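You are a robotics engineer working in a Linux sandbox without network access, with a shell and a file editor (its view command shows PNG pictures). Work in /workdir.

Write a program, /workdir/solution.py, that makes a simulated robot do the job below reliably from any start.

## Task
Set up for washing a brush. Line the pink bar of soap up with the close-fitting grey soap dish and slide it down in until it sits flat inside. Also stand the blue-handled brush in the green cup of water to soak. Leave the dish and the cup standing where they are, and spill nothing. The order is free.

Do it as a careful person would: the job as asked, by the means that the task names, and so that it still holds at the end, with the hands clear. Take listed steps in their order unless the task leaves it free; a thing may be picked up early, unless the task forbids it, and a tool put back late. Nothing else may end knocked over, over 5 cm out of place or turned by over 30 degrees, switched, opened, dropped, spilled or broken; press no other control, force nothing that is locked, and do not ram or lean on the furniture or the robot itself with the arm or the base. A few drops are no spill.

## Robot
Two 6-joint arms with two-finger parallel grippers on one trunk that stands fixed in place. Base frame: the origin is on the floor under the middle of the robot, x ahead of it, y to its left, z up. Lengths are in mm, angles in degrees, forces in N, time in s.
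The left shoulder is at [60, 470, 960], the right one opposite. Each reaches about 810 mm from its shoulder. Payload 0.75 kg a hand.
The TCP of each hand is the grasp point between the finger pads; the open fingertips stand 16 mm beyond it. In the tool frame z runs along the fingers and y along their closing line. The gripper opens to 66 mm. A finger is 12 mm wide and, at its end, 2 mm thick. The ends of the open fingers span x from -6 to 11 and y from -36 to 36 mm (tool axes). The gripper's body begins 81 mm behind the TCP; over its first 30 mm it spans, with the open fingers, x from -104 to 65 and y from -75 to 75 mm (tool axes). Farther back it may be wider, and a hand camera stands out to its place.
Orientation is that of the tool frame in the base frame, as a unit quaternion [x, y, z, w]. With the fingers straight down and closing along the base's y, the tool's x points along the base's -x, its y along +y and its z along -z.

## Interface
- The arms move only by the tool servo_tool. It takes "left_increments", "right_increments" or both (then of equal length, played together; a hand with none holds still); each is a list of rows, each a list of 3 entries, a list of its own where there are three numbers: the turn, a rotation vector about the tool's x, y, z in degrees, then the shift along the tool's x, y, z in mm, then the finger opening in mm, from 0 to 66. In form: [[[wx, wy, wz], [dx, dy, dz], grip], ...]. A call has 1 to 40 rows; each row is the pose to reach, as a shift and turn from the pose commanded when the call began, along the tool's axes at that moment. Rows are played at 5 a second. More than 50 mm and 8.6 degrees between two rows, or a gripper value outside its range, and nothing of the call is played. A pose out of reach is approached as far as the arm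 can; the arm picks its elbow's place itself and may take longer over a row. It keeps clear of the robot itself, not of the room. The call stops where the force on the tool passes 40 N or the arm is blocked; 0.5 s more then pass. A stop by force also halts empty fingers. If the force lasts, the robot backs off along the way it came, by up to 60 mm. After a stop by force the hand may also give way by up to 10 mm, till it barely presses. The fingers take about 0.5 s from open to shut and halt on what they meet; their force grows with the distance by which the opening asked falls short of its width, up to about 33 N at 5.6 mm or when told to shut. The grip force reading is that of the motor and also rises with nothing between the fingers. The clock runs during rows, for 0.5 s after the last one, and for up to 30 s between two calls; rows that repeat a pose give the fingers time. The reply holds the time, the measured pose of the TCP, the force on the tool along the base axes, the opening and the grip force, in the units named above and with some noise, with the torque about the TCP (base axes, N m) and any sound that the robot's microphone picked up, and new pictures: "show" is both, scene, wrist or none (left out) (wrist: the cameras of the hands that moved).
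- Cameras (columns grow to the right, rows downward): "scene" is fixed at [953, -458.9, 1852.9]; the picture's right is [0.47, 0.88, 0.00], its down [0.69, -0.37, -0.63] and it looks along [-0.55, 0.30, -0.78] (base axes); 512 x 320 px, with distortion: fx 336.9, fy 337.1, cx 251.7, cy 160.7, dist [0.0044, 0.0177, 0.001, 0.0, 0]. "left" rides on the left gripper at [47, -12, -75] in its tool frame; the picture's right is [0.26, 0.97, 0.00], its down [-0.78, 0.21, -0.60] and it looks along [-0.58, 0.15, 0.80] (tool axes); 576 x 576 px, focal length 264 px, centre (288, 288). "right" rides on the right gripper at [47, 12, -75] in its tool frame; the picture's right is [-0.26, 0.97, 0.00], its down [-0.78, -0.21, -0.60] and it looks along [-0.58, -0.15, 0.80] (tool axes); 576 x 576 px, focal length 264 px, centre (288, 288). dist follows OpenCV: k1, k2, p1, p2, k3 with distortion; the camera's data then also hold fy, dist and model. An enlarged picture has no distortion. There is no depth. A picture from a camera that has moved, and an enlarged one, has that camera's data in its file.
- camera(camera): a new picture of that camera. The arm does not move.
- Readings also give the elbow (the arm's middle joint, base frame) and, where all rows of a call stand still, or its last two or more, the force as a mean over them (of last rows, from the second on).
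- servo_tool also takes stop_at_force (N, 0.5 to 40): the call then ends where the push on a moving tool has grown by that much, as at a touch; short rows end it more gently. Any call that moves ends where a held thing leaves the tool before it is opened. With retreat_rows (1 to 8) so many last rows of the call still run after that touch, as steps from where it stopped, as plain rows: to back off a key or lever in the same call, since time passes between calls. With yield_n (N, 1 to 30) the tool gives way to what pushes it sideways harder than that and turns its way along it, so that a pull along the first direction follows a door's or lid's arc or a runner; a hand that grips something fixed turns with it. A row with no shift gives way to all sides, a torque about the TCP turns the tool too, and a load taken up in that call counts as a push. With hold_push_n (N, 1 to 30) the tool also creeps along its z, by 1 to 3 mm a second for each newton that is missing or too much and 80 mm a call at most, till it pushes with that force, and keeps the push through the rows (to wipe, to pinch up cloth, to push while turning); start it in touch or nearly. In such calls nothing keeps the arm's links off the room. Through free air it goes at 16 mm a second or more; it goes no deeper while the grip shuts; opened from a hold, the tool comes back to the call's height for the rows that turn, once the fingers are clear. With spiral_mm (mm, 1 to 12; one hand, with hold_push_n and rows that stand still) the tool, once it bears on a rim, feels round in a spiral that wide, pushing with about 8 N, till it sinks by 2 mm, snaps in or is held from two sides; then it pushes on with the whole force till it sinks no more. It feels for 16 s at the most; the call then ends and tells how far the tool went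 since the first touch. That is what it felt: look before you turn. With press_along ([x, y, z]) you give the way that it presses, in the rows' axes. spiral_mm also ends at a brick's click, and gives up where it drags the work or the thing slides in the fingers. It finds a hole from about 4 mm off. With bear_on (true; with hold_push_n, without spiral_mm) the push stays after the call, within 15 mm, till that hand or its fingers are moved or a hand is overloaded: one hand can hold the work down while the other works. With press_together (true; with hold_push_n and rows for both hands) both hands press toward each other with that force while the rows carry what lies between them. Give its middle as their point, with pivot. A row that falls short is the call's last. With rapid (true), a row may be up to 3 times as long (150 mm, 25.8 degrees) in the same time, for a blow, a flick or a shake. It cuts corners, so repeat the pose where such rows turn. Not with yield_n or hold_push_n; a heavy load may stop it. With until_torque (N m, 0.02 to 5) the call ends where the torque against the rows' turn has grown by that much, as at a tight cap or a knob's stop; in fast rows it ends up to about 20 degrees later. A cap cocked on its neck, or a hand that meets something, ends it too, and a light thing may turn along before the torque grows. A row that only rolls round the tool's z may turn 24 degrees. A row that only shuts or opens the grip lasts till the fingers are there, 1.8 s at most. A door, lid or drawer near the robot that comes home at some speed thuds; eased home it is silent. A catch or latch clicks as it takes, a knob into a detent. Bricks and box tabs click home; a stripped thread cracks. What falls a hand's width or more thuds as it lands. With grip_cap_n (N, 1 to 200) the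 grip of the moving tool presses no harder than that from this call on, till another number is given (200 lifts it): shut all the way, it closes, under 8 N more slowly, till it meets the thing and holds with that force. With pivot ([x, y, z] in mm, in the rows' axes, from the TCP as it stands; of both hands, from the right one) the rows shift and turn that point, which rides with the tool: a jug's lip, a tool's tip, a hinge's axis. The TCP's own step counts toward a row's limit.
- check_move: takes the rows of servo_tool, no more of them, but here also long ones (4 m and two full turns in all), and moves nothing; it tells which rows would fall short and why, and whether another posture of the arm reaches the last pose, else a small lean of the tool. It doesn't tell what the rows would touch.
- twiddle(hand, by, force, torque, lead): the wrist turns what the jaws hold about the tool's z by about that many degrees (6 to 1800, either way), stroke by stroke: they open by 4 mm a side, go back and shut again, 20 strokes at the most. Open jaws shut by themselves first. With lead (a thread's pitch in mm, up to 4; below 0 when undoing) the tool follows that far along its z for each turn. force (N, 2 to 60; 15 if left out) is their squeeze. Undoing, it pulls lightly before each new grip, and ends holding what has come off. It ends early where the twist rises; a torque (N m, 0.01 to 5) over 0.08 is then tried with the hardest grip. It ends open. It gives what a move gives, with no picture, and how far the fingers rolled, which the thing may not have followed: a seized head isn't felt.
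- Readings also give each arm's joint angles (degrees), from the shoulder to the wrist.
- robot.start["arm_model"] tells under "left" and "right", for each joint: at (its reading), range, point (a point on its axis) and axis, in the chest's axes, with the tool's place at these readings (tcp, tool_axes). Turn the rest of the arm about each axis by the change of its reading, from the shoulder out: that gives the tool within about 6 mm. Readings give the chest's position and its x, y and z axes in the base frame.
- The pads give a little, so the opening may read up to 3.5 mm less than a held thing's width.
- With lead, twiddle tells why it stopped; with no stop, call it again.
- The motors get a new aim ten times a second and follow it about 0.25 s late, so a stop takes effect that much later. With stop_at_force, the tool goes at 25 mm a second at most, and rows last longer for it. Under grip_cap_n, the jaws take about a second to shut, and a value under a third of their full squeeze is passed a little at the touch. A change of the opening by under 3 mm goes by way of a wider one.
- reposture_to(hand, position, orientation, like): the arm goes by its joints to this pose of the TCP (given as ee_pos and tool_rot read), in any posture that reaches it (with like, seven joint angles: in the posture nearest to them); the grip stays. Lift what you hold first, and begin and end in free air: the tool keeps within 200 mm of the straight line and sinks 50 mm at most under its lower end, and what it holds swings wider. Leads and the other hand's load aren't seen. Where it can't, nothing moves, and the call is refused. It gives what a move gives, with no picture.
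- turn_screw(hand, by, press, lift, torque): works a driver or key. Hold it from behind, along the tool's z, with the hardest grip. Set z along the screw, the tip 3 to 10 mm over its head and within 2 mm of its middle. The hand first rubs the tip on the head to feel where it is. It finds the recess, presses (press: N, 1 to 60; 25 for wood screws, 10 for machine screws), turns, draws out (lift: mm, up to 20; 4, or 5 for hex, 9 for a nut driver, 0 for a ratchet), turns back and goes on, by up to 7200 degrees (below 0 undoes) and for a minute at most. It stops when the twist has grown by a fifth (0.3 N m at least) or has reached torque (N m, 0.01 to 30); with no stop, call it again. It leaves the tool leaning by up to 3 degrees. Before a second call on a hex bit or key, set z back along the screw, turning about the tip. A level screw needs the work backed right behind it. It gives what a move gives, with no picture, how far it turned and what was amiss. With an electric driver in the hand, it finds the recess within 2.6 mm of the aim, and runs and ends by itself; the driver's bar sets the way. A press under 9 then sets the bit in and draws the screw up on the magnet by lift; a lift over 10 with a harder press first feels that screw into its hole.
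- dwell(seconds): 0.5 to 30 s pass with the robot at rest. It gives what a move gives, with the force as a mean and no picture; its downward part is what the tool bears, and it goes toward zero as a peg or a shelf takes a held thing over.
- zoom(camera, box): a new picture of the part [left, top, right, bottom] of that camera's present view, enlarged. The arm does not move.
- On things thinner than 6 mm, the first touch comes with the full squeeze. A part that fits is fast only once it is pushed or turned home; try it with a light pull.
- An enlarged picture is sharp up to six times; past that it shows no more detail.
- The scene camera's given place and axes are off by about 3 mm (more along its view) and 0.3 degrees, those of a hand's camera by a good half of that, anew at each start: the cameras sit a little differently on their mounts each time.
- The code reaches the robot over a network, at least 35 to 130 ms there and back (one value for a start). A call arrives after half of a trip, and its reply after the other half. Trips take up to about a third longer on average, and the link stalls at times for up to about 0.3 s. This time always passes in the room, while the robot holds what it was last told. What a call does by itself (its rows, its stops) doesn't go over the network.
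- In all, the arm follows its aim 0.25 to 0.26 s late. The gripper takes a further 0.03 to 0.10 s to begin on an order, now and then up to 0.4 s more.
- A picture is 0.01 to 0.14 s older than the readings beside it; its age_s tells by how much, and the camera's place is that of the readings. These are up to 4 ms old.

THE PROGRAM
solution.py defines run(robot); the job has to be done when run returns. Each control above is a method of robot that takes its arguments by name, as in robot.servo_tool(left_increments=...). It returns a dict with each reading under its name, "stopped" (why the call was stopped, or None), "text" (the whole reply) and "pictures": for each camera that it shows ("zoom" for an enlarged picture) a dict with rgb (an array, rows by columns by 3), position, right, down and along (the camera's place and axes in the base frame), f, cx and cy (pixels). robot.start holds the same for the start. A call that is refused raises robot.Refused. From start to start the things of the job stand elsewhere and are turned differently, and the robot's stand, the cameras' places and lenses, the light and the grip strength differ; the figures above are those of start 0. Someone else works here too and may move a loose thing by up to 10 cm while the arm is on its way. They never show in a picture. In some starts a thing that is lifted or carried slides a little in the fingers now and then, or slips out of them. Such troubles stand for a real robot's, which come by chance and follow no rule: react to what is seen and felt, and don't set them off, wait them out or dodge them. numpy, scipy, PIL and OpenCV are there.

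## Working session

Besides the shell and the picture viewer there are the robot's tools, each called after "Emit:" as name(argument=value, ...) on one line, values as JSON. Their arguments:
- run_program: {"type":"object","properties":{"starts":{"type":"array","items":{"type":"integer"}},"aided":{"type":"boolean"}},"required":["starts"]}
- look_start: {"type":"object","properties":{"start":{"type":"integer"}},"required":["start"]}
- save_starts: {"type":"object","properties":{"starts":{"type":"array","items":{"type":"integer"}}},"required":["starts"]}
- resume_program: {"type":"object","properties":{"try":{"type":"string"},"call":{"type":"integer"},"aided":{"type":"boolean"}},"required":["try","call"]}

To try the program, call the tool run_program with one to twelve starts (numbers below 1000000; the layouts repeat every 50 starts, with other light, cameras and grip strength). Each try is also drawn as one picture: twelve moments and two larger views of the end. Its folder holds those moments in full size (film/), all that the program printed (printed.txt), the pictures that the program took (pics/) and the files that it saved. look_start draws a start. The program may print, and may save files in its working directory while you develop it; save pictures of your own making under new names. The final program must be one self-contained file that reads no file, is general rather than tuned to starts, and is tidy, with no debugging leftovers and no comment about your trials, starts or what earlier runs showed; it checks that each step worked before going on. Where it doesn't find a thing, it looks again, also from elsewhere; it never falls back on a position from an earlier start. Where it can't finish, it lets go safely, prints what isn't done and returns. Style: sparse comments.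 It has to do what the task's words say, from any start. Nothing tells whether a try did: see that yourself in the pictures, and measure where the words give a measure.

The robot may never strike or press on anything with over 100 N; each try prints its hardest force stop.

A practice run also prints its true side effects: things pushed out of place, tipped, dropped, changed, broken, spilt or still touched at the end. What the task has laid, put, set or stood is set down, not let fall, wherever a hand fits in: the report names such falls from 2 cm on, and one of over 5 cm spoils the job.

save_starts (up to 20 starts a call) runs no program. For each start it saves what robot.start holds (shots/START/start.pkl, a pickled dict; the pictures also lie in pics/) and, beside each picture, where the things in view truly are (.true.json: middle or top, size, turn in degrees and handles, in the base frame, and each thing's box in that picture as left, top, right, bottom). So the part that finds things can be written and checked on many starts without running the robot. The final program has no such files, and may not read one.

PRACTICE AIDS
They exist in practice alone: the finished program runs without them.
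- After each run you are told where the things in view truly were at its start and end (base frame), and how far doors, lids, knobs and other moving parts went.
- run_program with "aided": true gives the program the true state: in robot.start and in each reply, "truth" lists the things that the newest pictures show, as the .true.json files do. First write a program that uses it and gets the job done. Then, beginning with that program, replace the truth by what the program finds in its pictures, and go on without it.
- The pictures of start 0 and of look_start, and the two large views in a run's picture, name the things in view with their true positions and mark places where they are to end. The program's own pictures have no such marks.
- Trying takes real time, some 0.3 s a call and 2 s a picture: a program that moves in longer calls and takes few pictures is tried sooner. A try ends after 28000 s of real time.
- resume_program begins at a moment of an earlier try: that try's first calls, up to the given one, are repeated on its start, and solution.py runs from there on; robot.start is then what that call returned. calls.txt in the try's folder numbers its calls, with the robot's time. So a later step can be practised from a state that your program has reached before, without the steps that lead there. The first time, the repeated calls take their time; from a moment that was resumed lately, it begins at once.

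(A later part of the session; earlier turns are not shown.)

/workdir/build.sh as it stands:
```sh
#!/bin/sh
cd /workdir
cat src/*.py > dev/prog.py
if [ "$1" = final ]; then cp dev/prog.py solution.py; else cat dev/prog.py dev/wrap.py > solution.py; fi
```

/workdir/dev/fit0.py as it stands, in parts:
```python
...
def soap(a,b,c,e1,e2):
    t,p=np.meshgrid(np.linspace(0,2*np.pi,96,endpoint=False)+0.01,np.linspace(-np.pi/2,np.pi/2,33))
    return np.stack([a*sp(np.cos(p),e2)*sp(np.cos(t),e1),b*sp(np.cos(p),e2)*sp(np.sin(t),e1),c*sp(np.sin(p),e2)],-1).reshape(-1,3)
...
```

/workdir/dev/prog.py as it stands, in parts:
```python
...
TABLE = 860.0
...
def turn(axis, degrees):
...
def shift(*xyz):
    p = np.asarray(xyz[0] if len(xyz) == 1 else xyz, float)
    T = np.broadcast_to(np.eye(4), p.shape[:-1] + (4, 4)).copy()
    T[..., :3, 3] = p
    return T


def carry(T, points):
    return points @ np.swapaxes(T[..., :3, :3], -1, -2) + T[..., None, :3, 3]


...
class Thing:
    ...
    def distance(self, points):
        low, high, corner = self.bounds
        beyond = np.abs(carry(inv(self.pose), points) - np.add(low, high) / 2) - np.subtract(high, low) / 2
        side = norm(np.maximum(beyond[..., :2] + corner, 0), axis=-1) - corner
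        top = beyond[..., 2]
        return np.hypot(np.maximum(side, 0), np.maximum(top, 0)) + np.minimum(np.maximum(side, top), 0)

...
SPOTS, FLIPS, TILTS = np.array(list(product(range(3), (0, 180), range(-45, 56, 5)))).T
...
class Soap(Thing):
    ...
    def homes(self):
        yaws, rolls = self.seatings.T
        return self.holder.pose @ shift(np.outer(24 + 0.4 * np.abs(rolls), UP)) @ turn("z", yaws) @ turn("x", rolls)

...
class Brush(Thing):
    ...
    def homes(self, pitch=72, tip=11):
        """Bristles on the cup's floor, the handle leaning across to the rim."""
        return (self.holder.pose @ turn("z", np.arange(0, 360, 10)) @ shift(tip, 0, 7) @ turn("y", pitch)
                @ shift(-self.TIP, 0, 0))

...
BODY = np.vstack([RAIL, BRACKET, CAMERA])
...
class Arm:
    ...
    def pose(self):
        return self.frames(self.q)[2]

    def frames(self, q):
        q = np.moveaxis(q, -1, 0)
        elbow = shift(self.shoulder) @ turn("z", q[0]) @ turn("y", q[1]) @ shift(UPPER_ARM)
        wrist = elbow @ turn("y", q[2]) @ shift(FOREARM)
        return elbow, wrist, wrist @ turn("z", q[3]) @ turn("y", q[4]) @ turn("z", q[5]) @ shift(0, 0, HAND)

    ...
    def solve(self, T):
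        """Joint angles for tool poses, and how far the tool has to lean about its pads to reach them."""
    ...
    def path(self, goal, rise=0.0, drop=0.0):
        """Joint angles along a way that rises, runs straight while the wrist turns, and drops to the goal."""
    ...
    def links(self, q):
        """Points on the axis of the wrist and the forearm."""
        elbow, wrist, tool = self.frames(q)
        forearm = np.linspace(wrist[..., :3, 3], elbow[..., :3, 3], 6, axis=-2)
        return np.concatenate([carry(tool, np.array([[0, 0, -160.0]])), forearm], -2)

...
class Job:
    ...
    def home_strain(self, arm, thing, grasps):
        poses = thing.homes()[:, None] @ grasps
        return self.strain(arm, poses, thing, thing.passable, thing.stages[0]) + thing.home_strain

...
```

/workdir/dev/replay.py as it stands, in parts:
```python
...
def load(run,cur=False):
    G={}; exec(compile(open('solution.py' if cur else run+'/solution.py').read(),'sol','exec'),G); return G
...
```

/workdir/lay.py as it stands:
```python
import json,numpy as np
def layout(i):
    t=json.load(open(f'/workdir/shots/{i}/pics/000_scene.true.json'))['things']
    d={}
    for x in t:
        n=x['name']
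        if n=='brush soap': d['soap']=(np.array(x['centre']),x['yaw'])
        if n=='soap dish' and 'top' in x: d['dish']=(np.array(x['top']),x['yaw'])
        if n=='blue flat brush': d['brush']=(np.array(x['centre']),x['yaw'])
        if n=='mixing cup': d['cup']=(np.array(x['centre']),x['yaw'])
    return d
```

```bash
cd /workdir && cat dev/mc2.py; echo ------; cat dev/replay.py; echo -----; ls runs/028_start11 runs/038_start511; cat runs/028_start11/dev.txt | grep "^#" | head -30; ls shots/11 shots/11/pics; cat shots/11/pics/*scene*.true.json | head -60
```

```text
import sys,pickle,time; sys.path.insert(0,'dev'); sys.path.insert(0,'.')
from prog import *
from lay import layout
np.set_printoptions(precision=0,suppress=True,linewidth=200,floatmode='fixed')
class R: pass
rng=np.random.default_rng(0); res={'soap':[],'brush':[]}
r=R(); r.start=pickle.load(open(f'shots/0/start.pkl','rb')); J=Job(r)
for i in range(50):
    L=layout(i)
    for th in J.things:
        p,y=L[th.name]; th.pose=shift(p[0],p[1],TABLE+th.rest)@turn('z',y)@shift(-20*(th.name=='brush'),0,0)
    for th in (J.soap,J.brush):
        P=th.pose.copy(); n=0
        while n<20:
            a,d=rng.uniform(0,6.283),rng.uniform(50,100)
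            th.pose=shift(d*np.cos(a),d*np.sin(a),0)@P@shift(20*(th.name=='brush'),0,0)@turn('z',rng.uniform(-25,25))@shift(-20*(th.name=='brush'),0,0)
            if min(o.distance(carry(th.pose,th.hull)).min() for o in J.others(th))<15: continue
            n+=1
            c=min((J.strain(arm,th.pose@th.grasps,th,[],70)+th.grasp_strain).min() for arm in J.arms)
            res[th.name].append(c)
            if np.isinf(c):
                t0=time.time()
                try:
                    arm,st=J.choose_stroke(th); way=(st[-1]-st[0])[:3,3]; way/=norm(way); Q=th.pose; th.pose=shift(PUSH*way*[1,1,0])@Q
                    c2=min((J.strain(a,th.pose@th.grasps,th,[],70)+th.grasp_strain).min() for a in J.arms); th.pose=Q
                    msg=f'{arm.name} tilt {angle(st[0,:3,2],-UP):.0f} lean {arm.solve(st[0])[1]:.0f} way {heading(way):.0f} then {c2:.1f}'
                except Setback as e: msg=str(e)
                print(i,th.name,th.pose[:2,3],round(heading(th.pose[:3,0])),'reach',round(np.hypot(th.pose[0,3]-60,abs(th.pose[1,3])-470)),msg,round(time.time()-t0,1))
        th.pose=P
for k,v in res.items(): v=np.array(v); print(k,len(v),'inf',np.isinf(v).sum(),'>40',(v>40).sum(),'>20',(v>20).sum(),'>10',(v>10).sum())
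------
"""python dev/replay.py RUN [name filter] [first call] [last call] [--cur]: replays a run, draws fits."""
import sys,pickle,cv2,numpy as np,io,contextlib
def unpack(r):
    r=dict(r); r['pictures']={k:dict(p,rgb=cv2.imdecode(p['rgb'],1)) for k,p in r['pictures'].items()}; return r
class End(BaseException): pass
class Fake:
    replay=1
    class Refused(Exception): pass
    def __init__(s,run,last=9999):
        s.log=pickle.load(open(run+'/log.pkl','rb')); s.start=unpack(s.log[0][2]); s.i=0; s.last=last
    def __getattr__(s,name):
        def f(**k):
            s.i+=1
            if s.i>=len(s.log) or s.i>s.last: raise End
            n,kk,r=s.log[s.i]
            if n!=name: print('DIVERGED',s.i,n,name); raise End
            if isinstance(r,str): raise s.Refused(r)
            return unpack(r)
        return f
def load(run,cur=False):
    G={}; exec(compile(open('solution.py' if cur else run+'/solution.py').read(),'sol','exec'),G); return G
def tile(G,th,v,Ts,label,size=430):
    P=[G['carry'](T,th.points) for T in Ts]
    im=v.rgb.astype(np.uint8).copy()
    if P:
        uv=v.project(np.vstack(P)); lo=np.clip(uv.min(0),0,v.size); hi=np.clip(uv.max(0),0,v.size)
    else: lo,hi=np.zeros(2),v.size
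    c=(lo+hi)/2; h=max((hi-lo).max()/2*1.25,40); s=size/(2*h)
    M=np.array([[s,0,size/2-s*c[0]],[0,s,size/2-s*c[1]]]); im=cv2.warpAffine(im,M,(size,size),flags=cv2.INTER_CUBIC)
    hid=cv2.warpAffine(v.hidden,M,(size,size),flags=cv2.INTER_NEAREST)
    cv2.drawContours(im,cv2.findContours(hid,cv2.RETR_LIST,cv2.CHAIN_APPROX_NONE)[0],-1,(255,160,0),1)
    for p in P:
        w,_=G['outline'](v,p)
        for u in v.project(w@p)@M[:,:2].T+M[:,2]:
            if abs(u).max()<2000: cv2.circle(im,tuple((u*16).round().astype(int).tolist()),18,(0,255,0),-1,cv2.LINE_AA,4)
    cv2.putText(im,label,(4,14),0,0.5,(255,255,0),2); cv2.putText(im,label,(4,14),0,0.5,(0,0,0),1)
    return im
def montage(ims,name='v.png',cols=4):
    ims=list(ims)
    while len(ims)%cols: ims.append(0*ims[0])
    cv2.imwrite(name,np.vstack([np.hstack(ims[i:i+cols]) for i in range(0,len(ims),cols)])[...,::-1])
if __name__=='__main__':
    cur='--cur' in sys.argv; a=[x for x in sys.argv[1:] if x!='--cur']
    run=a[0]; filt=a[1] if len(a)>1 else ''; first=int(a[2]) if len(a)>2 else 0; last=int(a[3]) if len(a)>3 else 9999
    G=load(run,cur); ims=[]; seen=set()
    def hook(kind,th,views,Ts):
        n=G['N'][0]
        if n>=first and all(f in kind+th.name for f in filt.split(',')):
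            for v in views:
                if (n,id(v),th.name,kind) not in seen: seen.add((n,id(v),th.name,kind)); ims.append(tile(G,th,v,Ts,f'{n} {kind} {th.name}'))
    G['HOOK'].append(hook); out=io.StringIO()
    with contextlib.redirect_stdout(out):
        try: G['run'](Fake(run,last))
        except End: pass
    open('replay.txt','w').write(out.getvalue()); print(len(ims),'tiles')
    if ims: montage(ims[:16])
-----
runs/028_start11:
calls.txt
dev.txt
film
film.png
log.pkl
pics
printed.txt
solution.py

runs/038_start511:
calls.txt
film
film.png
pics
printed.txt
solution.py
#22 GRASP brush left tilt -15 x 0 at [470.4  -3.2 866.5] yaw 77.3 pitch -0.0 roll 0.0 0.2s
#38 PICKED brush gap 12.5
#62 RELEASED
#63 HOME? brush True [ 19.0 -32.9 131.9] yaw 120.0 pitch 64.0 roll 0.0
#72 HOME? brush True [ 19.0 -32.9 131.9] yaw 120.0 pitch 64.0 roll 0.0
#72 GRASP soap right tilt -20 x 0 at [ 591.6 -367.8  875.0] yaw 121.4 pitch -0.0 roll 0.0 3.1s
#83 HOME? brush True [ 19.0 -32.9 131.9] yaw 120.0 pitch 64.0 roll 0.0
#83 GRASP soap right tilt -20 x 0 at [ 614.5 -423.4  875.0] yaw 120.3 pitch -0.0 roll 0.0 2.9s
#95 PICKED soap gap 53.3
#98 REST [ 525.0 -100.0  875.0] yaw 140.0 pitch -0.0 roll 0.0 cost 20.8 1.5s
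#108 RELEASED
#117 HOME? brush True [ 19.0 -32.9 131.9] yaw 120.0 pitch 64.0 roll 0.0
#117 GRASP soap left tilt 45 x 0 at [524.4 -98.7 875.0] yaw 138.2 pitch -0.0 roll 0.0 2.4s
#130 PICKED soap gap 53.0
#133 REST [490.0 220.0 875.0] yaw -160.0 pitch -0.0 roll 0.0 cost 15.9 1.5s
#150 RELEASED
#151 HOME? soap True [-1.3 -1.3 24.9] yaw -0.1 pitch -0.6 roll 3.8
#158 HOME? soap True [ 0.0 -2.1 24.1] yaw 0.2 pitch -1.2 roll 1.9
#159 HOME? brush True [ 19.0 -32.9 131.9] yaw 120.0 pitch 64.0 roll 0.0
shots/11:
pics
start.pkl

shots/11/pics:
000_left.json
000_left.png
000_left.true.json
000_right.json
000_right.png
000_right.true.json
000_scene.json
000_scene.png
000_scene.true.json
{"time_s": 0.0, "things": [{"name": "brush soap", "centre": [590.0, -365.0, 875.0], "size": [87.0, 57.0, 30.0], "yaw": -58.0, "tilt": 0, "foot_top_z": [860.0, 890.0], "box": [136, 171, 165, 190]}, {"name": "soap dish", "top": [612.0, 2.0, 870.0], "size": [91.0, 56.0], "yaw": -53.0}, {"name": "blue flat brush", "centre": [473.0, 17.0, 866.0], "size": [188.0, 26.0, 12.0], "yaw": 78.0, "tilt": 1, "foot_top_z": [858.0, 874.0], "box": [246, 209, 289, 261]}, {"name": "mixing cup", "centre": [605.0, 164.0, 910.0], "size": [74.0, 72.0, 100.0], "yaw": -74.0, "tilt": 0, "foot_top_z": [860.0, 960.0], "box": [257, 269, 291, 318]}, {"name": "blue flat brush bristles", "centre": [495.0, 120.0, 864.0], "moves": "turns", "axis": [-0.98, 0.21, 0.0], "pivot": [493.0, 110.0, 864.0], "now": 0.4, "shut_open": [0.0, 55.0], "box": [282, 256, 295, 269]}, {"name": "soap dish", "centre": [612.0, 2.0, 872.0], "size": [125.0, 90.0, 24.0], "yaw": -53.0, "tilt": 0, "foot_top_z": [860.0, 884.0], "box": [197, 241, 248, 277]}]}
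```

```bash
cd /workdir && cat dev/mc.py; cat dev/far.py; cat dev/show.sh; cat dev/mkdrop.sh; cat dev/drop.py
```

```text
import sys,pickle,time; sys.path.insert(0,'dev'); sys.path.insert(0,'.')
from prog import *
from lay import layout
np.set_printoptions(precision=0,suppress=True,linewidth=200,floatmode='fixed')
class R: pass
rng=np.random.default_rng(0); res={'soap':[],'brush':[]}
r=R(); r.start=pickle.load(open(f'shots/0/start.pkl','rb')); J=Job(r)
for i in range(50):
    L=layout(i)
    for th in J.things:
        p,y=L[th.name]; th.pose=shift(p[0],p[1],TABLE+th.rest)@turn('z',y)@shift(-20*(th.name=='brush'),0,0)
    for th in (J.soap,J.brush):
        P=th.pose.copy(); n=0
        while n<20:
            a,d=rng.uniform(0,6.283),rng.uniform(50,100)
            th.pose=shift(d*np.cos(a),d*np.sin(a),0)@P@shift(20*(th.name=='brush'),0,0)@turn('z',rng.uniform(-25,25))@shift(-20*(th.name=='brush'),0,0)
            if min(o.distance(carry(th.pose,th.hull)).min() for o in J.others(th))<15: continue
            n+=1
            c=min((J.strain(arm,th.pose@th.grasps,th,[],70)+th.grasp_strain).min() for arm in J.arms)
            res[th.name].append(c)
            if c>40: print(i,th.name,th.pose[:2,3],round(heading(th.pose[:3,0])),'reach',round(np.hypot(th.pose[0,3]-60,abs(th.pose[1,3])-470)),round(c,1))
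        th.pose=P
for k,v in res.items(): v=np.array(v); print(k,len(v),'inf',np.isinf(v).sum(),'>40',(v>40).sum(),'>20',(v>20).sum(),'>10',(v>10).sum())


# ================= DEV ONLY: lays the thing far out, to practise drawing it in
KINDS = {}
_grasp = Job.choose_grasp; PUSHES = [0]
def choose_grasp(s, th):
    far = min(norm((th.pose[:3, 3] - a.shoulder)[:2]) for a in s.arms)
    if PUSHES[0] < 2: th.blocked += 1; raise Setback(f'pretend unreachable at {far:.0f}')
    return _grasp(s, th)
Job.choose_grasp = choose_grasp
_rake = Job.rake
def rake(s, th):
    PUSHES[0] += 1
    all_ways = th.pushes
    if PUSHES[0] == 1:  # outward first
        arm = min(s.arms, key=lambda a: norm(th.pose[:3, 3] - a.shoulder))
        out = heading(th.pose[:3, 3] - arm.shoulder) - heading(th.pose[:3, 0])
        th.pushes = all_ways[[np.abs((all_ways - out + 180) % 360 - 180).argmin()]]
    print('PUSH', PUSHES[0], 'from', pose_s(th.pose)[:38])
    try: _rake(s, th)
    finally: th.pushes = all_ways
Job.rake = rake
_survey = Job.survey
def survey(s):
    left = [t for t in _survey(s) if t.name == ('soap' if s.dish.pose[0,3] and KIND(s) else 'brush')]
    if PUSHES[0] >= 2:
        print('END at', [pose_s(t.pose)[:38] for t in left]); return []
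    return left
Job.survey = survey

def KIND(s):
    return KINDNAME
#!/bin/sh
# show.sh RUN from to [grep -v pattern]
awk -v a=$2 -v b=$3 '{ if (match($0,/#[0-9]+/)) n=substr($0,RSTART+1,RLENGTH-1)+0; if (n>=a && n<=b) print }' runs/$1/dev.txt | grep -v "${4:-follow}" | sed 's/ lag .* q / q /; s/located //; s/  */ /g; s/ pitch -*0.0 roll -*0.0//' | cut -c1-150
#!/bin/sh
# mkdrop.sh "['soap']" RMIN RMAX YAW
cd /workdir; ./build.sh; sed "s/DROPLIST/$1/; s/RMIN/$2/; s/RMAX/$3/; s/YAW/$4/" dev/drop.py >> solution.py

# ================= DEV ONLY: lets go on the way, to practise recovery
DROP = DROPLIST
_place = Job.place; DONE = set()
def place(s, arm):
    th = arm.load
    if th.name in DONE or th.name not in DROP: return _place(s, arm)
    DONE.add(th.name)
    rng = np.random.default_rng(int(abs(sum(s.robot.start['left_ee_pos']) * 1000 + sum(s.robot.start['right_ee_pos']) * 77)))
    s.look_at_load(arm)
    if th is s.soap:
        for _ in range(200):
            a, r = rng.uniform(0, 2 * np.pi), rng.uniform(RMIN, RMAX)
            T = th.holder.pose @ shift(r * np.cos(a) * 1.2, r * np.sin(a), 55) @ turn('z', rng.choice([0, 180]) + rng.normal(0, YAW))
            if T[0, 3] > s.dish.pose[0, 3] - 60 and s.strain(arm, (T @ arm.grasp)[None], th, [s.dish], 20)[0] < 8 and T[1, 3] < s.dish.pose[1, 3] + 25: break
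        else: return _place(s, arm)
        s.travel(arm, T @ arm.grasp)
    else:
        for _ in range(400):
            a, r = rng.uniform(0, 2 * np.pi), rng.uniform(42, 70)
            T = th.holder.pose @ shift(r * np.cos(a), r * np.sin(a), 12) @ turn('z', np.degrees(a) + rng.choice([90, -90]) + rng.normal(0, 15)) @ shift(rng.uniform(-40, 40), 0, 0)
            pts = carry(T, th.hull)
            if s.map.room(pts).min() > -10 and pts[:, 0].min() > 330 and min(o.distance(pts).min() for o in s.others(th)) > -6 and s.strain(arm, (raised(T, 100) @ arm.grasp)[None], th, [], 20)[0] < 8: break
        else: return _place(s, arm)
        s.travel(arm, raised(T, 100) @ arm.grasp)
    print(f'DROP {th.name}', pose_s(inv(th.holder.pose) @ T)[:40])
    arm.load = None; arm.set_grip(66); s.back_off(arm); s.park(arm)
    s.robot.camera(camera='scene')
    tr = {t['name']: t for t in LAST.get('truth', [])} if isinstance(LAST.get('truth'), list) else {}
    print('   TRUTH', LAST.get('truth'))
    raise Setback('dropped on purpose')
Job.place = place
if 'brush' not in DROP:
    _survey = Job.survey
    Job.survey = lambda s: [t for t in _survey(s) if t is s.soap]
if 'soap' not in DROP:
    _survey = Job.survey
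    Job.survey = lambda s: [t for t in _survey(s) if t is s.brush]
```

```bash
cd /workdir && cat > dev/v1.py <<'E'
import sys,pickle,time; sys.path.insert(0,'dev'); sys.path.insert(0,'.')
from prog import *
from lay import layout
np.set_printoptions(precision=1,suppress=True,linewidth=200,floatmode='fixed')
class R: pass
r=R(); r.start=pickle.load(open(f'shots/0/start.pkl','rb')); J=Job(r)
rng=np.random.default_rng(0)
out=[]
for i in range(50):
    L=layout(i)
    for th in J.things:
        p,y=L[th.name]; th.pose=shift(p[0],p[1],TABLE+th.rest)@turn('z',y)@shift(-20*(th.name=='brush'),0,0)
    row=[]
    for th in (J.soap,J.brush):
        P=th.holder.pose.copy(); cs=[]
        for n in range(30):
            th.holder.pose=shift(*(rng.normal(0,6,2)*(n>0)),0)@P
            for a in J.arms: a.offsets=rng.normal(0,1,6)*[0.6,0.6,0.8,2,2,2]*(n>0)
            cs.append(min((J.home_strain(a,th,th.grasps).min(0)+th.grasp_strain).min() for a in J.arms))
        th.holder.pose=P; cs=np.array(cs)
        row.append(f'{th.holder.name} far {np.hypot(P[0,3]-60,abs(P[1,3])-470):.0f} nominal {cs[0]:.1f} max {cs.max():.1f} inf {np.isinf(cs).sum()}')
    print(i,*row,sep=' | ')
E
python dev/v1.py; grep -v "^$" runs/038_start511/calls.txt | head -40
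```

```text
0 | dish far 464 nominal 0.0 max 0.0 inf 0 | cup far 536 nominal 0.0 max 0.0 inf 0
1 | dish far 585 nominal 2.7 max 4.9 inf 0 | cup far 445 nominal 0.0 max 0.0 inf 0
2 | dish far 606 nominal 1.1 max 1.4 inf 0 | cup far 547 nominal 0.0 max 0.0 inf 0
3 | dish far 656 nominal 2.3 max 2.7 inf 0 | cup far 444 nominal 0.0 max 0.0 inf 0
4 | dish far 673 nominal 3.8 max 5.5 inf 0 | cup far 540 nominal 0.0 max 0.0 inf 0
5 | dish far 590 nominal 0.8 max 1.1 inf 0 | cup far 582 nominal 0.0 max 0.0 inf 0
6 | dish far 668 nominal 1.9 max 2.2 inf 0 | cup far 486 nominal 0.0 max 0.0 inf 0
7 | dish far 583 nominal 1.4 max 1.6 inf 0 | cup far 520 nominal 0.0 max 0.0 inf 0
8 | dish far 656 nominal 3.3 max 4.8 inf 0 | cup far 475 nominal 0.0 max 0.0 inf 0
9 | dish far 490 nominal 0.0 max 0.0 inf 0 | cup far 563 nominal 0.0 max 0.0 inf 0
10 | dish far 477 nominal 0.0 max 0.0 inf 0 | cup far 524 nominal 0.0 max 0.0 inf 0
11 | dish far 724 nominal 15.1 max 26.2 inf 0 | cup far 625 nominal 0.1 max 0.2 inf 0
12 | dish far 595 nominal 0.5 max 1.1 inf 0 | cup far 503 nominal 0.0 max 0.0 inf 0
13 | dish far 668 nominal 2.7 max 3.3 inf 0 | cup far 392 nominal 0.0 max 0.0 inf 0
14 | dish far 562 nominal 0.4 max 0.5 inf 0 | cup far 457 nominal 0.0 max 0.0 inf 0
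15 | dish far 601 nominal 1.2 max 1.6 inf 0 | cup far 425 nominal 0.0 max 0.0 inf 0
16 | dish far 568 nominal 0.1 max 0.2 inf 0 | cup far 549 nominal 0.0 max 0.0 inf 0
17 | dish far 545 nominal 0.2 max 0.4 inf 0 | cup far 507 nominal 0.0 max 0.0 inf 0
18 | dish far 659 nominal 3.2 max 3.6 inf 0 | cup far 474 nominal 0.0 max 0.0 inf 0
19 | dish far 611 nominal 1.2 max 1.5 inf 0 | cup far 477 nominal 0.0 max 0.0 inf 0
20 | dish far 557 nominal 0.8 max 1.1 inf 0 | cup far 540 nominal 0.0 max 0.0 inf 0
21 | dish far 638 nominal 3.2 max 3.9 inf 0 | cup far 630 nominal 0.1 max 0.2 inf 0
22 | dish far 600 nominal 1.1 max 1.5 inf 0 | cup far 443 nominal 0.0 max 0.0 inf 0
23 | dish far 631 nominal 0.8 max 1.1 inf 0 | cup far 560 nominal 0.0 max 0.0 inf 0
24 | dish far 628 nominal 1.6 max 2.0 inf 0 | cup far 531 nominal 0.0 max 0.0 inf 0
25 | dish far 486 nominal 0.0 max 0.0 inf 0 | cup far 453 nominal 0.0 max 0.0 inf 0
26 | dish far 552 nominal 0.1 max 0.3 inf 0 | cup far 560 nominal 0.0 max 0.0 inf 0
27 | dish far 629 nominal 2.6 max 3.1 inf 0 | cup far 477 nominal 0.0 max 0.0 inf 0
28 | dish far 539 nominal 0.0 max 0.0 inf 0 | cup far 528 nominal 0.0 max 0.0 inf 0
29 | dish far 611 nominal 1.2 max 1.6 inf 0 | cup far 448 nominal 0.0 max 0.0 inf 0
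30 | dish far 537 nominal 0.2 max 0.2 inf 0 | cup far 517 nominal 0.0 max 0.0 inf 0
31 | dish far 526 nominal 0.0 max 0.1 inf 0 | cup far 506 nominal 0.0 max 0.0 inf 0
32 | dish far 579 nominal 0.6 max 1.0 inf 0 | cup far 530 nominal 0.0 max 0.0 inf 0
33 | dish far 660 nominal 5.8 max 9.7 inf 0 | cup far 625 nominal 0.1 max 0.3 inf 0
34 | dish far 518 nominal 0.0 max 0.1 inf 0 | cup far 593 nominal 0.0 max 0.0 inf 0
35 | dish far 644 nominal 1.8 max 2.3 inf 0 | cup far 483 nominal 0.0 max 0.0 inf 0
36 | dish far 655 nominal 1.9 max 2.4 inf 0 | cup far 484 nominal 0.0 max 0.0 inf 0
37 | dish far 630 nominal 3.2 max 4.4 inf 0 | cup far 473 nominal 0.0 max 0.0 inf 0
38 | dish far 574 nominal 0.1 max 0.2 inf 0 | cup far 505 nominal 0.0 max 0.0 inf 0
39 | dish far 626 nominal 2.0 max 2.9 inf 0 | cup far 537 nominal 0.0 max 0.0 inf 0
40 | dish far 618 nominal 0.9 max 1.2 inf 0 | cup far 663 nominal 0.5 max 0.9 inf 0
41 | dish far 589 nominal 1.1 max 1.5 inf 0 | cup far 407 nominal 0.0 max 0.0 inf 0
42 | dish far 650 nominal 7.1 max 9.8 inf 0 | cup far 574 nominal 0.0 max 0.0 inf 0
43 | dish far 493 nominal 0.0 max 0.0 inf 0 | cup far 419 nominal 0.0 max 0.0 inf 0
44 | dish far 543 nominal 0.0 max 0.1 inf 0 | cup far 430 nominal 0.0 max 0.0 inf 0
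45 | dish far 509 nominal 0.0 max 0.0 inf 0 | cup far 538 nominal 0.0 max 0.0 inf 0
46 | dish far 565 nominal 0.8 max 1.2 inf 0 | cup far 538 nominal 0.0 max 0.0 inf 0
47 | dish far 564 nominal 0.2 max 0.3 inf 0 | cup far 549 nominal 0.0 max 0.0 inf 0
48 | dish far 672 nominal 2.9 max 3.4 inf 0 | cup far 544 nominal 0.0 max 0.0 inf 0
49 | dish far 599 nominal 1.0 max 1.3 inf 0 | cup far 413 nominal 0.0 max 0.0 inf 0
1 2.0 s reposture_to
2 3.8 s reposture_to
3 3.9 s zoom
4 4.0 s zoom
5 4.2 s zoom
6 4.3 s zoom
7 4.5 s zoom
8 4.6 s zoom
9 4.7 s zoom
10 5.5 s camera
11 6.1 s camera
12 7.1 s zoom
13 8.1 s zoom
14 8.6 s zoom
15 9.2 s zoom
16 9.5 s zoom
17 9.8 s zoom
18 13.5 s zoom
19 13.7 s zoom
20 14.2 s zoom
21 14.3 s zoom
22 14.6 s zoom
23 14.7 s zoom
24 16.8 s servo_tool
25 20.1 s servo_tool
26 23.1 s servo_tool
27 23.2 s camera
28 23.9 s zoom
29 26.4 s servo_tool
30 26.5 s camera
31 27.1 s zoom
32 29.6 s servo_tool
33 32.8 s servo_tool
34 36.0 s servo_tool
35 37.4 s servo_tool
36 38.3 s reposture_to
37 40.5 s servo_tool
38 40.6 s zoom
39 40.8 s zoom
40 41.2 s zoom
```

Emit:
save_starts(starts=[511])

```text
shots/511: start.pkl, pics/000_scene.true.json, pics/000_right.true.json, pics/000_left.true.json
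```

```bash
cd /workdir && cp solution.py dev/final_v8.py && ./build.sh && md5sum solution.py
```

```text
393df530d764575cad7fbb40f3f6ccc2  solution.py
```

Emit:
run_program(starts=[511,529,548,523], aided=true)

```text
start 511: the program ran to its end; ended at 356 s after 260 calls; force stops 0; side effects: none; picture: runs/040_start511/film.png
truly, at the start (base frame, mm): brush soap middle [590.0, -365.0, 875.0], turned -58.0 degrees; soap dish top [612.0, 2.0, 870.0], turned -53.0 degrees; blue flat brush middle [473.0, 17.0, 866.0], turned 78.0 degrees; mixing cup middle [605.0, 164.0, 910.0], turned -74.0 degrees; blue flat brush bristles middle [495.0, 120.0, 864.0], turned to 0.4 degrees (shut 0.0, open 55.0)
truly, at the end (base frame, mm): brush soap middle [618.0, 3.0, 884.0], turned -53.0 degrees; soap dish top [615.0, 3.0, 870.0], turned -54.0 degrees; blue flat brush middle [638.0, 165.0, 972.0], turned -178.0 degrees; mixing cup middle [605.0, 164.0, 910.0], turned -74.0 degrees
truly, parts that move: blue flat brush bristles turns from 0 (shut) to 55 (open) degrees: 0.4 at the start, 0 to 0.4 on the way, 0.3 at the end; wide flat brush bristles turns from 0 (shut) to 55 (open) degrees: 0.6 at the start, 0.6 to 0.6 on the way, 0.6 at the end; mist bottle button slides from 0 (shut) to 6 (open) mm: -0 at the start, -0 to -0 on the way, -0 at the end
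Setback: it cannot be reached.
Setback: the brush is not where it was.
Setback: it slipped out.
Setback: it slipped out.
Setback: it slipped out.
Done: the soap lies in the dish and the brush stands in the cup.
cpu 70 calls 260

start 529: the program ran to its end; ended at 417 s after 289 calls; force stops 0; side effects: none; picture: runs/040_start529/film.png
truly, at the start (base frame, mm): brush soap middle [416.0, -266.0, 875.0], turned 72.0 degrees; soap dish top [543.0, 95.0, 870.0], turned -50.0 degrees; blue flat brush middle [413.0, 4.0, 866.0], turned 70.0 degrees; mixing cup middle [501.0, 389.0, 910.0], turned -4.0 degrees; blue flat brush bristles middle [447.0, 103.0, 864.0], turned to 0.4 degrees (shut 0.0, open 55.0); soap dish middle [543.0, 95.0, 872.0], turned -50.0 degrees
truly, at the end (base frame, mm): brush soap middle [539.0, 97.0, 884.0], turned 128.0 degrees; soap dish top [543.0, 95.0, 870.0], turned -50.0 degrees; blue flat brush middle [499.0, 356.0, 973.0], turned 86.0 degrees; mixing cup middle [501.0, 389.0, 910.0], turned -4.0 degrees
truly, parts that move: blue flat brush bristles turns from 0 (shut) to 55 (open) degrees: 0.4 at the start, -0.1 to 0.4 on the way, 0.4 at the end; wide flat brush bristles turns from 0 (shut) to 55 (open) degrees: 0.6 at the start, 0.6 to 0.6 on the way, 0.6 at the end
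Setback: the soap is not where it was.
Setback: it slipped out.
Setback: it slipped out.
Setback: it slipped out.
Done: the soap lies in the dish and the brush stands in the cup.
cpu 75 calls 289

start 548: the program ran to its end; ended at 437 s after 323 calls; force stops 0; side effects: none; picture: runs/040_start548/film.png
truly, at the start (base frame, mm): brush soap middle [626.0, -204.0, 875.0], turned -59.0 degrees; soap dish top [600.0, -70.0, 870.0], turned 0.0 degrees; blue flat brush middle [586.0, 94.0, 866.0], turned 102.0 degrees; mixing cup middle [556.0, 247.0, 910.0], turned 107.0 degrees; blue flat brush bristles middle [564.0, 197.0, 864.0], turned to 0.4 degrees (shut 0.0, open 55.0)
truly, at the end (base frame, mm): brush soap middle [600.0, -66.0, 884.0], turned 0.0 degrees; soap dish top [599.0, -68.0, 870.0], turned -1.0 degrees; blue flat brush middle [552.0, 214.0, 972.0], turned 85.0 degrees; mixing cup middle [556.0, 247.0, 910.0], turned 107.0 degrees
truly, parts that move: blue flat brush bristles turns from 0 (shut) to 55 (open) degrees: 0.4 at the start, 0 to 0.4 on the way, 0.4 at the end; wide flat brush bristles turns from 0 (shut) to 55 (open) degrees: 0.6 at the start, 0.6 to 0.6 on the way, 0.6 at the end; mist bottle button slides from 0 (shut) to 6 (open) mm: -0 at the start, -0 to -0 on the way, -0 at the end
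Setback: the soap is not where it was.
Setback: the fingers did not get round it.
Setback: it slipped out.
Setback: the fingers did not get round it.
Setback: the fingers did not get round it.
Setback: the fingers did not get round it.
Setback: the fingers did not get round it.
Setback: the fingers did not get round it.
Done: the soap lies in the dish and the brush stands in the cup.
cpu 56 calls 323

start 523: the program ran to its end; ended at 135 s after 100 calls; force stops 0; side effects: none; picture: runs/040_start523/film.png
truly, at the start (base frame, mm): brush soap middle [615.0, -394.0, 875.0], turned -46.0 degrees; soap dish top [504.0, 21.0, 870.0], turned -25.0 degrees; blue flat brush middle [484.0, 148.0, 866.0], turned 170.0 degrees; mixing cup middle [613.0, 383.0, 910.0], turned 146.0 degrees; blue flat brush bristles middle [381.0, 167.0, 864.0], turned to 0.4 degrees (shut 0.0, open 55.0); soap dish middle [504.0, 21.0, 872.0], turned -25.0 degrees
truly, at the end (base frame, mm): brush soap middle [508.0, 27.0, 884.0], turned -25.0 degrees; soap dish top [504.0, 21.0, 870.0], turned -25.0 degrees; blue flat brush middle [621.0, 351.0, 972.0], turned 105.0 degrees; mixing cup middle [613.0, 383.0, 910.0], turned 146.0 degrees
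truly, parts that move: blue flat brush bristles turns from 0 (shut) to 55 (open) degrees: 0.4 at the start, -24.2 to 0.4 on the way, 0.4 at the end; wide flat brush bristles turns from 0 (shut) to 55 (open) degrees: 0.6 at the start, 0.6 to 0.6 on the way, 0.6 at the end; mist bottle button slides from 0 (shut) to 6 (open) mm: -0 at the start, -0 to -0 on the way, -0 at the end
Done: the soap lies in the dish and the brush stands in the cup.
cpu 22 calls 100
```

```bash
cd /workdir && for s in 511 548; do echo == $s; grep -v "^   " runs/040_start$s/dev.txt | cut -c1-130; done; echo; sed -n 1,25p runs/040_start511/dev.txt | cut -c1-190; tail -12 runs/040_start523/dev.txt | cut -c1-170;  grep stamp runs/040_start523/dev.txt
```

```text
== 511
Working on the soap.
Setback: it cannot be reached.
Working on the brush.
#23 GRASP brush left tilt -15 x 0 at [470.8  -1.1 866.5] yaw 76.6 pitch -0.0 roll 0.0 0.2s
Setback: the brush is not where it was.
Working on the brush.
#59 GRASP brush left tilt -15 x 0 at [547.2  48.6 866.5] yaw 105.5 pitch -0.0 roll 0.0 0.2s
#64 GRASP brush left tilt -10 x 0 at [546.0  50.5 867.5] yaw 104.3 pitch 1.0 roll -0.0 0.2s
Setback: it slipped out.
Working on the brush.
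#87 GRASP brush left tilt -15 x 0 at [538.0  48.2 866.5] yaw 95.9 pitch -0.0 roll 0.0 0.3s
#91 GRASP brush left tilt -15 x 0 at [538.3  47.6 866.9] yaw 96.6 pitch 1.1 roll 0.0 0.2s
#104 PICKED brush gap 12.5
#125 RELEASED
#126 HOME? brush True [ 37.4   6.6 131.9] yaw -170.0 pitch 64.0 roll 0.0
#135 HOME? brush True [ 37.4   6.6 131.9] yaw -170.0 pitch 64.0 roll 0.0
Working on the soap.
#135 GRASP soap right tilt -25 x 0 at [ 593.1 -364.3  875.0] yaw 123.2 pitch -0.0 roll 0.0 4.4s
#149 PICKED soap gap 53.6
#152 REST [490.0 -60.0 875.0] yaw -80.0 pitch -0.0 roll 0.0 cost 17.1 2.7s
Setback: it slipped out.
#163 HOME? brush True [ 37.4   6.6 131.9] yaw -170.0 pitch 64.0 roll 0.0
Working on the soap.
#163 GRASP soap right tilt -25 x 0 at [ 573.9 -296.9  875.0] yaw 81.9 pitch -0.0 roll 0.0 4.2s
Setback: it slipped out.
#183 HOME? brush True [ 37.4   6.6 131.9] yaw -170.0 pitch 64.0 roll 0.0
Working on the soap.
#183 GRASP soap right tilt -25 x 0 at [ 572.7 -299.2  875.0] yaw 81.7 pitch -0.0 roll 0.0 4.1s
#194 PICKED soap gap 53.6
#197 REST [490.0 -60.0 875.0] yaw 100.0 pitch -0.0 roll 0.0 cost 16.8 2.8s
#209 RELEASED
#217 HOME? brush True [ 37.4   6.6 131.9] yaw -170.0 pitch 64.0 roll 0.0
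Working on the soap.
#217 GRASP soap left tilt -40 x 0 at [490.0 -58.8 875.0] yaw 98.3 pitch -0.0 roll 0.0 3.8s
#230 PICKED soap gap 53.6
#233 REST [490.0 -20.0 875.0] yaw 100.0 pitch -0.0 roll 0.0 cost 16.4 2.9s
#249 RELEASED
#250 HOME? soap True [-3.0 -2.5 25.8] yaw 1.7 pitch -1.2 roll 0.9
#259 HOME? soap True [-3.3 -2.5 24.7] yaw 1.6 pitch -0.9 roll 0.9
#260 HOME? brush True [ 37.4   6.6 131.9] yaw -170.0 pitch 64.0 roll 0.0
Done: the soap lies in the dish and the brush stands in the cup.
== 548
Working on the soap.
#17 GRASP soap right tilt -30 x 0 at [ 628.0 -210.2  875.0] yaw 121.6 pitch -0.0 roll 0.0 0.1s
Setback: the soap is not where it was.
Working on the soap.
#34 GRASP soap right tilt -35 x 0 at [ 546.2 -180.2  875.0] yaw 126.0 pitch -0.0 roll 0.0 0.1s
#45 PICKED soap gap 53.2
#67 RELEASED
#68 HOME? soap True [-0.1  3.8 25.9] yaw 0.4 pitch 1.0 roll 0.0
#75 HOME? soap True [-0.0  1.7 25.1] yaw 2.4 pitch 1.3 roll -1.9
Working on the brush.
#77 GRASP brush left tilt 25 x 0 at [591.7  74.9 866.5] yaw 101.1 pitch -0.0 roll 0.0 0.3s
Setback: the fingers did not get round it.
#98 HOME? soap True [ 0.2  1.8 24.9] yaw 2.3 pitch 2.0 roll -1.9
Working on the brush.
#100 GRASP brush left tilt 25 x 0 at [591.6  75.0 866.5] yaw 101.1 pitch -0.0 roll 0.0 0.3s
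Setback: it slipped out.
#127 HOME? soap True [ 0.0  1.7 24.8] yaw 2.4 pitch 1.7 roll -1.9
Working on the brush.
#129 GRASP brush left tilt 35 x 0 at [597.7  65.3 866.5] yaw 101.5 pitch -0.0 roll 0.0 1.7s
Setback: the fingers did not get round it.
#148 HOME? soap True [-0.1  1.7 24.8] yaw 2.2 pitch 1.8 roll -1.9
Working on the brush.
#150 GRASP brush left tilt 35 x 0 at [597.7  65.4 866.5] yaw 101.5 pitch -0.0 roll 0.0 1.5s
Setback: the fingers did not get round it.
#174 HOME? soap True [ 0.0  1.7 24.8] yaw 2.2 pitch 1.8 roll -1.9
Working on the brush.
#176 GRASP brush left tilt 35 x 0 at [597.8  65.3 866.5] yaw 101.5 pitch -0.0 roll 0.0 1.6s
Setback: the fingers did not get round it.
#197 HOME? soap True [-0.1  1.7 24.7] yaw 2.1 pitch 1.9 roll -1.9
Working on the brush.
#199 GRASP brush left tilt 35 x 0 at [597.7  65.4 866.5] yaw 101.5 pitch -0.0 roll 0.0 1.7s
Setback: the fingers did not get round it.
#220 HOME? soap True [-0.2  1.6 24.7] yaw 2.2 pitch 1.8 roll -1.9
Working on the brush.
#222 GRASP brush left tilt 35 x 0 at [596.9  68.4 866.5] yaw 101.6 pitch -0.0 roll 0.0 1.7s
Setback: the fingers did not get round it.
#242 HOME? soap True [ 0.1  1.8 25.0] yaw 2.1 pitch 1.5 roll -1.9
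Working on the brush.
#244 GRASP brush left tilt 35 x 0 at [597.7  65.6 866.5] yaw 101.5 pitch -0.0 roll 0.0 1.7s
#257 PICKED brush gap 13.2
#260 REST [455.0  20.0 866.5] yaw 80.0 pitch -0.0 roll 0.0 cost 2.4 1.4s
#272 RELEASED
#278 HOME? soap True [ 0.2  2.0 25.2] yaw 2.4 pitch 1.3 roll -1.9
Working on the brush.
#280 GRASP brush left tilt -10 x 0 at [456.1  19.8 866.5] yaw 79.0 pitch -0.0 roll 0.0 0.3s
#293 PICKED brush gap 12.4
#315 RELEASED
#316 HOME? brush True [  0.0 -37.9 131.9] yaw 90.0 pitch 64.0 roll 0.0
#322 HOME? soap True [ 0.0  1.7 24.8] yaw 2.1 pitch 1.9 roll -1.9
#323 HOME? brush True [  0.0 -37.9 131.9] yaw 90.0 pitch 64.0 roll 0.0
Done: the soap lies in the dish and the brush stands in the cup.

   #10 hand left located False off [0.0 0.0 0.0 0.0 0.0 0.0] [0.0 0.0 0.0] at [ 301.9  469.2 1156.5] 2.1s
   #11 hand right located True off [ 0.2  0.3  0.1  0.1  0.4 -0.8] [3.3 2.7 0.1] at [ 306.2 -467.7 1154.1] 2.9s
   #11 detect cup [(1.15, [607.0, 166.0], 0)]
   #11 detect cup [(1.15, [606.0, 166.0], 0)]
   #12 detect cup [(1.15, [607.0, 166.0], 0)]
   #12 detect dish [(0.15, [673.0, -400.0], 100)]
   #12 detect dish [(0.44, [460.0, 54.0], 63)]
   #12 detect dish [(1.0, [615.0, 4.0], 128)]
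   #12 detect dish [(0.21, [621.0, -13.0], 160)]
   #12 detect dish [(1.0, [615.0, 4.0], 128)]
   #13 detect dish [(1.0, [615.0, 4.0], 128), (0.46, [556.0, 74.0], -4)]
   #14 detect soap [(1.0, [593.0, -364.0], 123)]
   #14 detect soap [(1.0, [593.0, -364.0], 123)]
   #14 detect soap [(0.53, [789.0, 376.0], 92)]
   #15 detect soap [(1.0, [593.0, -364.0], 123)]
   #16 detect brush [(0.93, [471.0, 0.0], 77)]
   #16 detect brush [(0.95, [471.0, -1.0], 77)]
   #17 detect brush [(0.93, [471.0, -1.0], 77)]
Working on the soap.
Setback: it cannot be reached.
   #18 detect cup [(1.15, [607.0, 166.0], 0)]
   #18 fit cup v1 sup 1.00 vis 1.00 [606.7 166.1 860.0] yaw 0.0 pitch -0.0 roll 0.0 d [0.0 0.0 0.0 0.0 0.0 0.0]
   #19 detect dish [(1.0, [615.0, 4.0], 128), (0.5, [556.0, 74.0], -4)]
   #19 fit dish v1 sup 0.84 vis 0.73 [615.0   3.9 860.0] yaw 128.0 pitch -0.0 roll 0.0 d [ 0.0  0.0 -0.0 -0.1 -0.0  0.0]
   #21 detect soap [(1.0, [593.0, -364.0], 123)]
#92 HOME? brush True [  6.6 -37.4 131.9] yaw 100.0 pitch 64.0 roll 0.0
   #94 t130.5 follow left miss [-0.1  0.1 -0.2 -2.7 -1.2  1.1] lag [ 0.03 -0.04 -0.02 -0.07  0.08 -0.05] q [ -0.2 -20.1  90.7  -0.1 109.5  -0.1] F 4 gap 44.3
   #96 grip left 66 gap 65.9 force 0.0
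   #97 detect cup [(1.11, [622.0, 383.0], 0)]
   #97 fit cup v1 sup 0.96 vis 1.00 [622.1 382.6 860.0] yaw 0.0 pitch -0.0 roll 0.0 d [ 0.0  0.0  0.0 -0.1  0.0  0.0]
   #98 detect dish [(1.0, [513.0, 21.0], 154)]
   #98 fit dish v1 sup 0.84 vis 0.70 [512.6  21.5 860.0] yaw 154.4 pitch -0.0 roll 0.0 d [ 0.0  0.0 -0.3  0.9  0.7  0.0]
   #99 fit soap v1 sup 1.00 vis 1.00 [515.1  28.2 884.1] yaw 154.9 pitch -0.9 roll -0.0 d [-0.0 -0.9  0.6  0.8 -7.1  0.1]
   #99 stamp 0.9 (true tilt 0 [508.0, 27.0, 884.0])
#99 HOME? soap True [ 0.8 -7.1 24.1] yaw 0.6 pitch -0.9 roll 0.9
#100 HOME? brush True [  6.6 -37.4 131.9] yaw 100.0 pitch 64.0 roll 0.0
Done: the soap lies in the dish and the brush stands in the cup.
   #32 stamp 3.8 (true tilt 0 [615.0, -394.0, 915.0])
   #36 stamp -19.3 (true tilt 25 [506.0, 21.0, 925.0])
   #40 stamp -17.4 (true tilt 24 [502.0, 22.0, 913.0])
   #43 stamp -17.9 (true tilt 25 [503.0, 24.0, 898.0])
   #48 stamp 2.9 (true tilt 0 [508.0, 27.0, 884.0])
   #55 stamp 1.0 (true tilt 0 [508.0, 27.0, 884.0])
   #99 stamp 0.9 (true tilt 0 [508.0, 27.0, 884.0])
```

```bash
cd /workdir && cat > dev/v2.py <<'E'
import sys,pickle,time; sys.path.insert(0,'dev'); sys.path.insert(0,'.')
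from prog import *
np.set_printoptions(precision=1,suppress=True,linewidth=200,floatmode='fixed')
class R: pass
r=R(); r.start=pickle.load(open(f'shots/511/start.pkl','rb')); J=Job(r)
J.dish.pose=shift(615,4,TABLE)@turn('z',128); J.cup.pose=shift(607,166,TABLE)
J.soap.pose=shift(593,-364,875)@turn('z',123)
def rep(label):
    a=J.arms[0]; c=J.home_strain(a,J.soap,J.soap.grasps); h,g=np.unravel_index(c.argmin(),c.shape)
    c2=J.home_strain(J.arms[1],J.soap,J.soap.grasps).min()
    print(label,'left',round(c.min(),1),'tilt',TILTS[g],'flip',FLIPS[g],'spot',SPOTS[g],'h',h,'n finite',np.isfinite(c).sum(),'right',c2, 'spot0', c[:,SPOTS==0].min())
    return J.soap.homes()[h]@J.soap.grasps[g]
J.brush.pose=None; T=rep('no brush')
J.brush.pose=shift(471,-1,866.5)@turn('z',77); rep('lying')
a=J.arms[0]; q,lean=a.solve(T); print(q,lean); tool=a.frames(q)[2]
for nm,p,rad in (('body',carry(tool,BODY),3),('links',a.links(q),45)):
    print(nm,[ (t.name,round((t.distance(p)-rad).min())) for t in (J.cup,J.brush)], round(p[:,2].min()-rad-TABLE))
for k,P in enumerate(J.brush.homes(64,23)[::3]):
    J.brush.pose=P; rep(f'lean to {(k*30+180)%360}')
E
python dev/v2.py; sh dev/show.sh 040_start548 129 147 NOTHING
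```

```text
no brush left 12.1 tilt 45 flip 180 spot 0 h 1 n finite 64 right inf spot0 12.116985867841198
lying left 12.1 tilt 45 flip 180 spot 0 h 1 n finite 64 right inf spot0 12.116985867841198
[-39.2  53.9  46.3  -5.0  34.2  19.5] 0.0
body [('cup', 9), ('brush', 37)] 35
links [('cup', 44), ('brush', 91)] 102
lean to 180 left 12.1 tilt 45 flip 180 spot 0 h 1 n finite 56 right inf spot0 12.116985867841198
lean to 210 left 20.0 tilt 40 flip 180 spot 1 h 1 n finite 24 right inf spot0 27.4267223694368
lean to 240 left 18.7 tilt -40 flip 180 spot 2 h 5 n finite 16 right inf spot0 inf
lean to 270 left inf tilt -45 flip 0 spot 0 h 0 n finite 0 right inf spot0 inf
lean to 300 left 12.1 tilt 45 flip 180 spot 0 h 1 n finite 64 right inf spot0 12.116985867841198
lean to 330 left 12.1 tilt 45 flip 180 spot 0 h 1 n finite 64 right inf spot0 12.116985867841198
lean to 0 left 12.1 tilt 45 flip 180 spot 0 h 1 n finite 64 right inf spot0 12.116985867841198
lean to 30 left 12.1 tilt 45 flip 180 spot 0 h 1 n finite 64 right inf spot0 12.116985867841198
lean to 60 left 12.1 tilt 45 flip 180 spot 0 h 1 n finite 64 right inf spot0 12.116985867841198
lean to 90 left 12.1 tilt 45 flip 180 spot 0 h 1 n finite 64 right inf spot0 12.116985867841198
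lean to 120 left 12.1 tilt 45 flip 180 spot 0 h 1 n finite 64 right inf spot0 12.116985867841198
lean to 150 left 12.1 tilt 45 flip 180 spot 0 h 1 n finite 64 right inf spot0 12.116985867841198
 #129 detect brush [(0.88, [598.0, 65.0], 101)]
Working on the brush.
#129 GRASP brush left tilt 35 x 0 at [597.7 65.3 866.5] yaw 101.5 1.7s
 #130 grip left 34 gap 34.0 force 0.0
 #132 t171.2 follow left miss [-0.2 -0.1 -0.0 1.1 -1.8 -1.0] q [-29.4 45.2 47.9 -30.6 55.1 57.4] F 3 gap 34.0
 #133 hand left True off [-0.2 0.1 -0.1 -0.1 -0.6 1.2] [ 2.4 -2.2 -0.1] at [597.1 70.7 966.7] 2.7s
 #134 fit brush v2 sup 0.75 vis 1.14 [596.9 68.3 866.5] yaw 101.7 d [0.0 0.0 0.2 3.0 0.2 0.0]
 #135 t174.4 follow left miss [-0.0 -0.0 -0.1 -1.3 0.1 -0.0] q [-29.1 49.6 49.7 -31.3 54.6 60.4] F 8 gap 34.0
 #136 hand left True off [-0.2 0.1 -0.1 -0.3 -0.9 1.3] [ 1.3 -1.3 -0.2] at [593.3 76.0 905.1] 2.1s
 #137 fit brush v2 sup 0.84 vis 1.07 [595.2 71.4 866.5] yaw 102.7 d [0.0 0.0 1.0 3.4 1.0 0.0]
 #138 t177.1 follow left miss [ 0.4 0.3 -0.0 -1.0 2.3 -1.0] q [-28.9 51.9 49.5 -30.9 54.7 60.4] F 18 gap 34.0
 #139 t178.5 follow left miss [0.2 0.1 0.0 0.9 1.2 0.0] q [-28.9 52.3 48.6 -30.8 54.9 60.2] F 30 gap 34.0
 #140 hand left False off [-0.2 0.1 -0.1 -0.3 -0.9 1.3] [ 1.3 -1.3 -0.2] at [594.2 79.4 879.9] 2.0s
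 #140 fit brush v1 sup 1.00 vis 0.75 [597.7 62.2 867.4] yaw 103.5 pitch 0.1 roll 0.0 d [ 0.0 0.1 0.9 -9.5 -0.4 0.9]
Setback: the fingers did not get round it.
 #141 t181.6 follow left miss [ 0.3 0.1 -0.2 -0.0 0.4 0.3] q [-29.0 48.6 48.6 -29.7 56.2 58.1] F 16 gap 34.0
 #143 t188.4 follow left miss [-0.3 -1.0 -0.3 0.8 -1.0 1.6] q [ 0.0 -20.2 90.7 -0.3 108.5 0.2] F 8 gap 34.0
 #145 grip left 66 gap 66.0 force 0.1
 #146 detect cup [(1.15, [558.0, 242.0], 0)]
 #146 fit cup v1 sup 1.00 vis 1.00 [558.1 241.7 860.0] yaw 0.0 d [ 0.0 0.0 0.0 -0.0 0.0 0.0]
 #147 detect dish [(1.0, [601.0, -74.0], -2)]
 #147 fit dish v1 sup 0.91 vis 0.76 [601.2 -74.2 860.0] yaw -2.1 d [ 0.0 0.0 -0.3 0.2 0.2 0.0]
```

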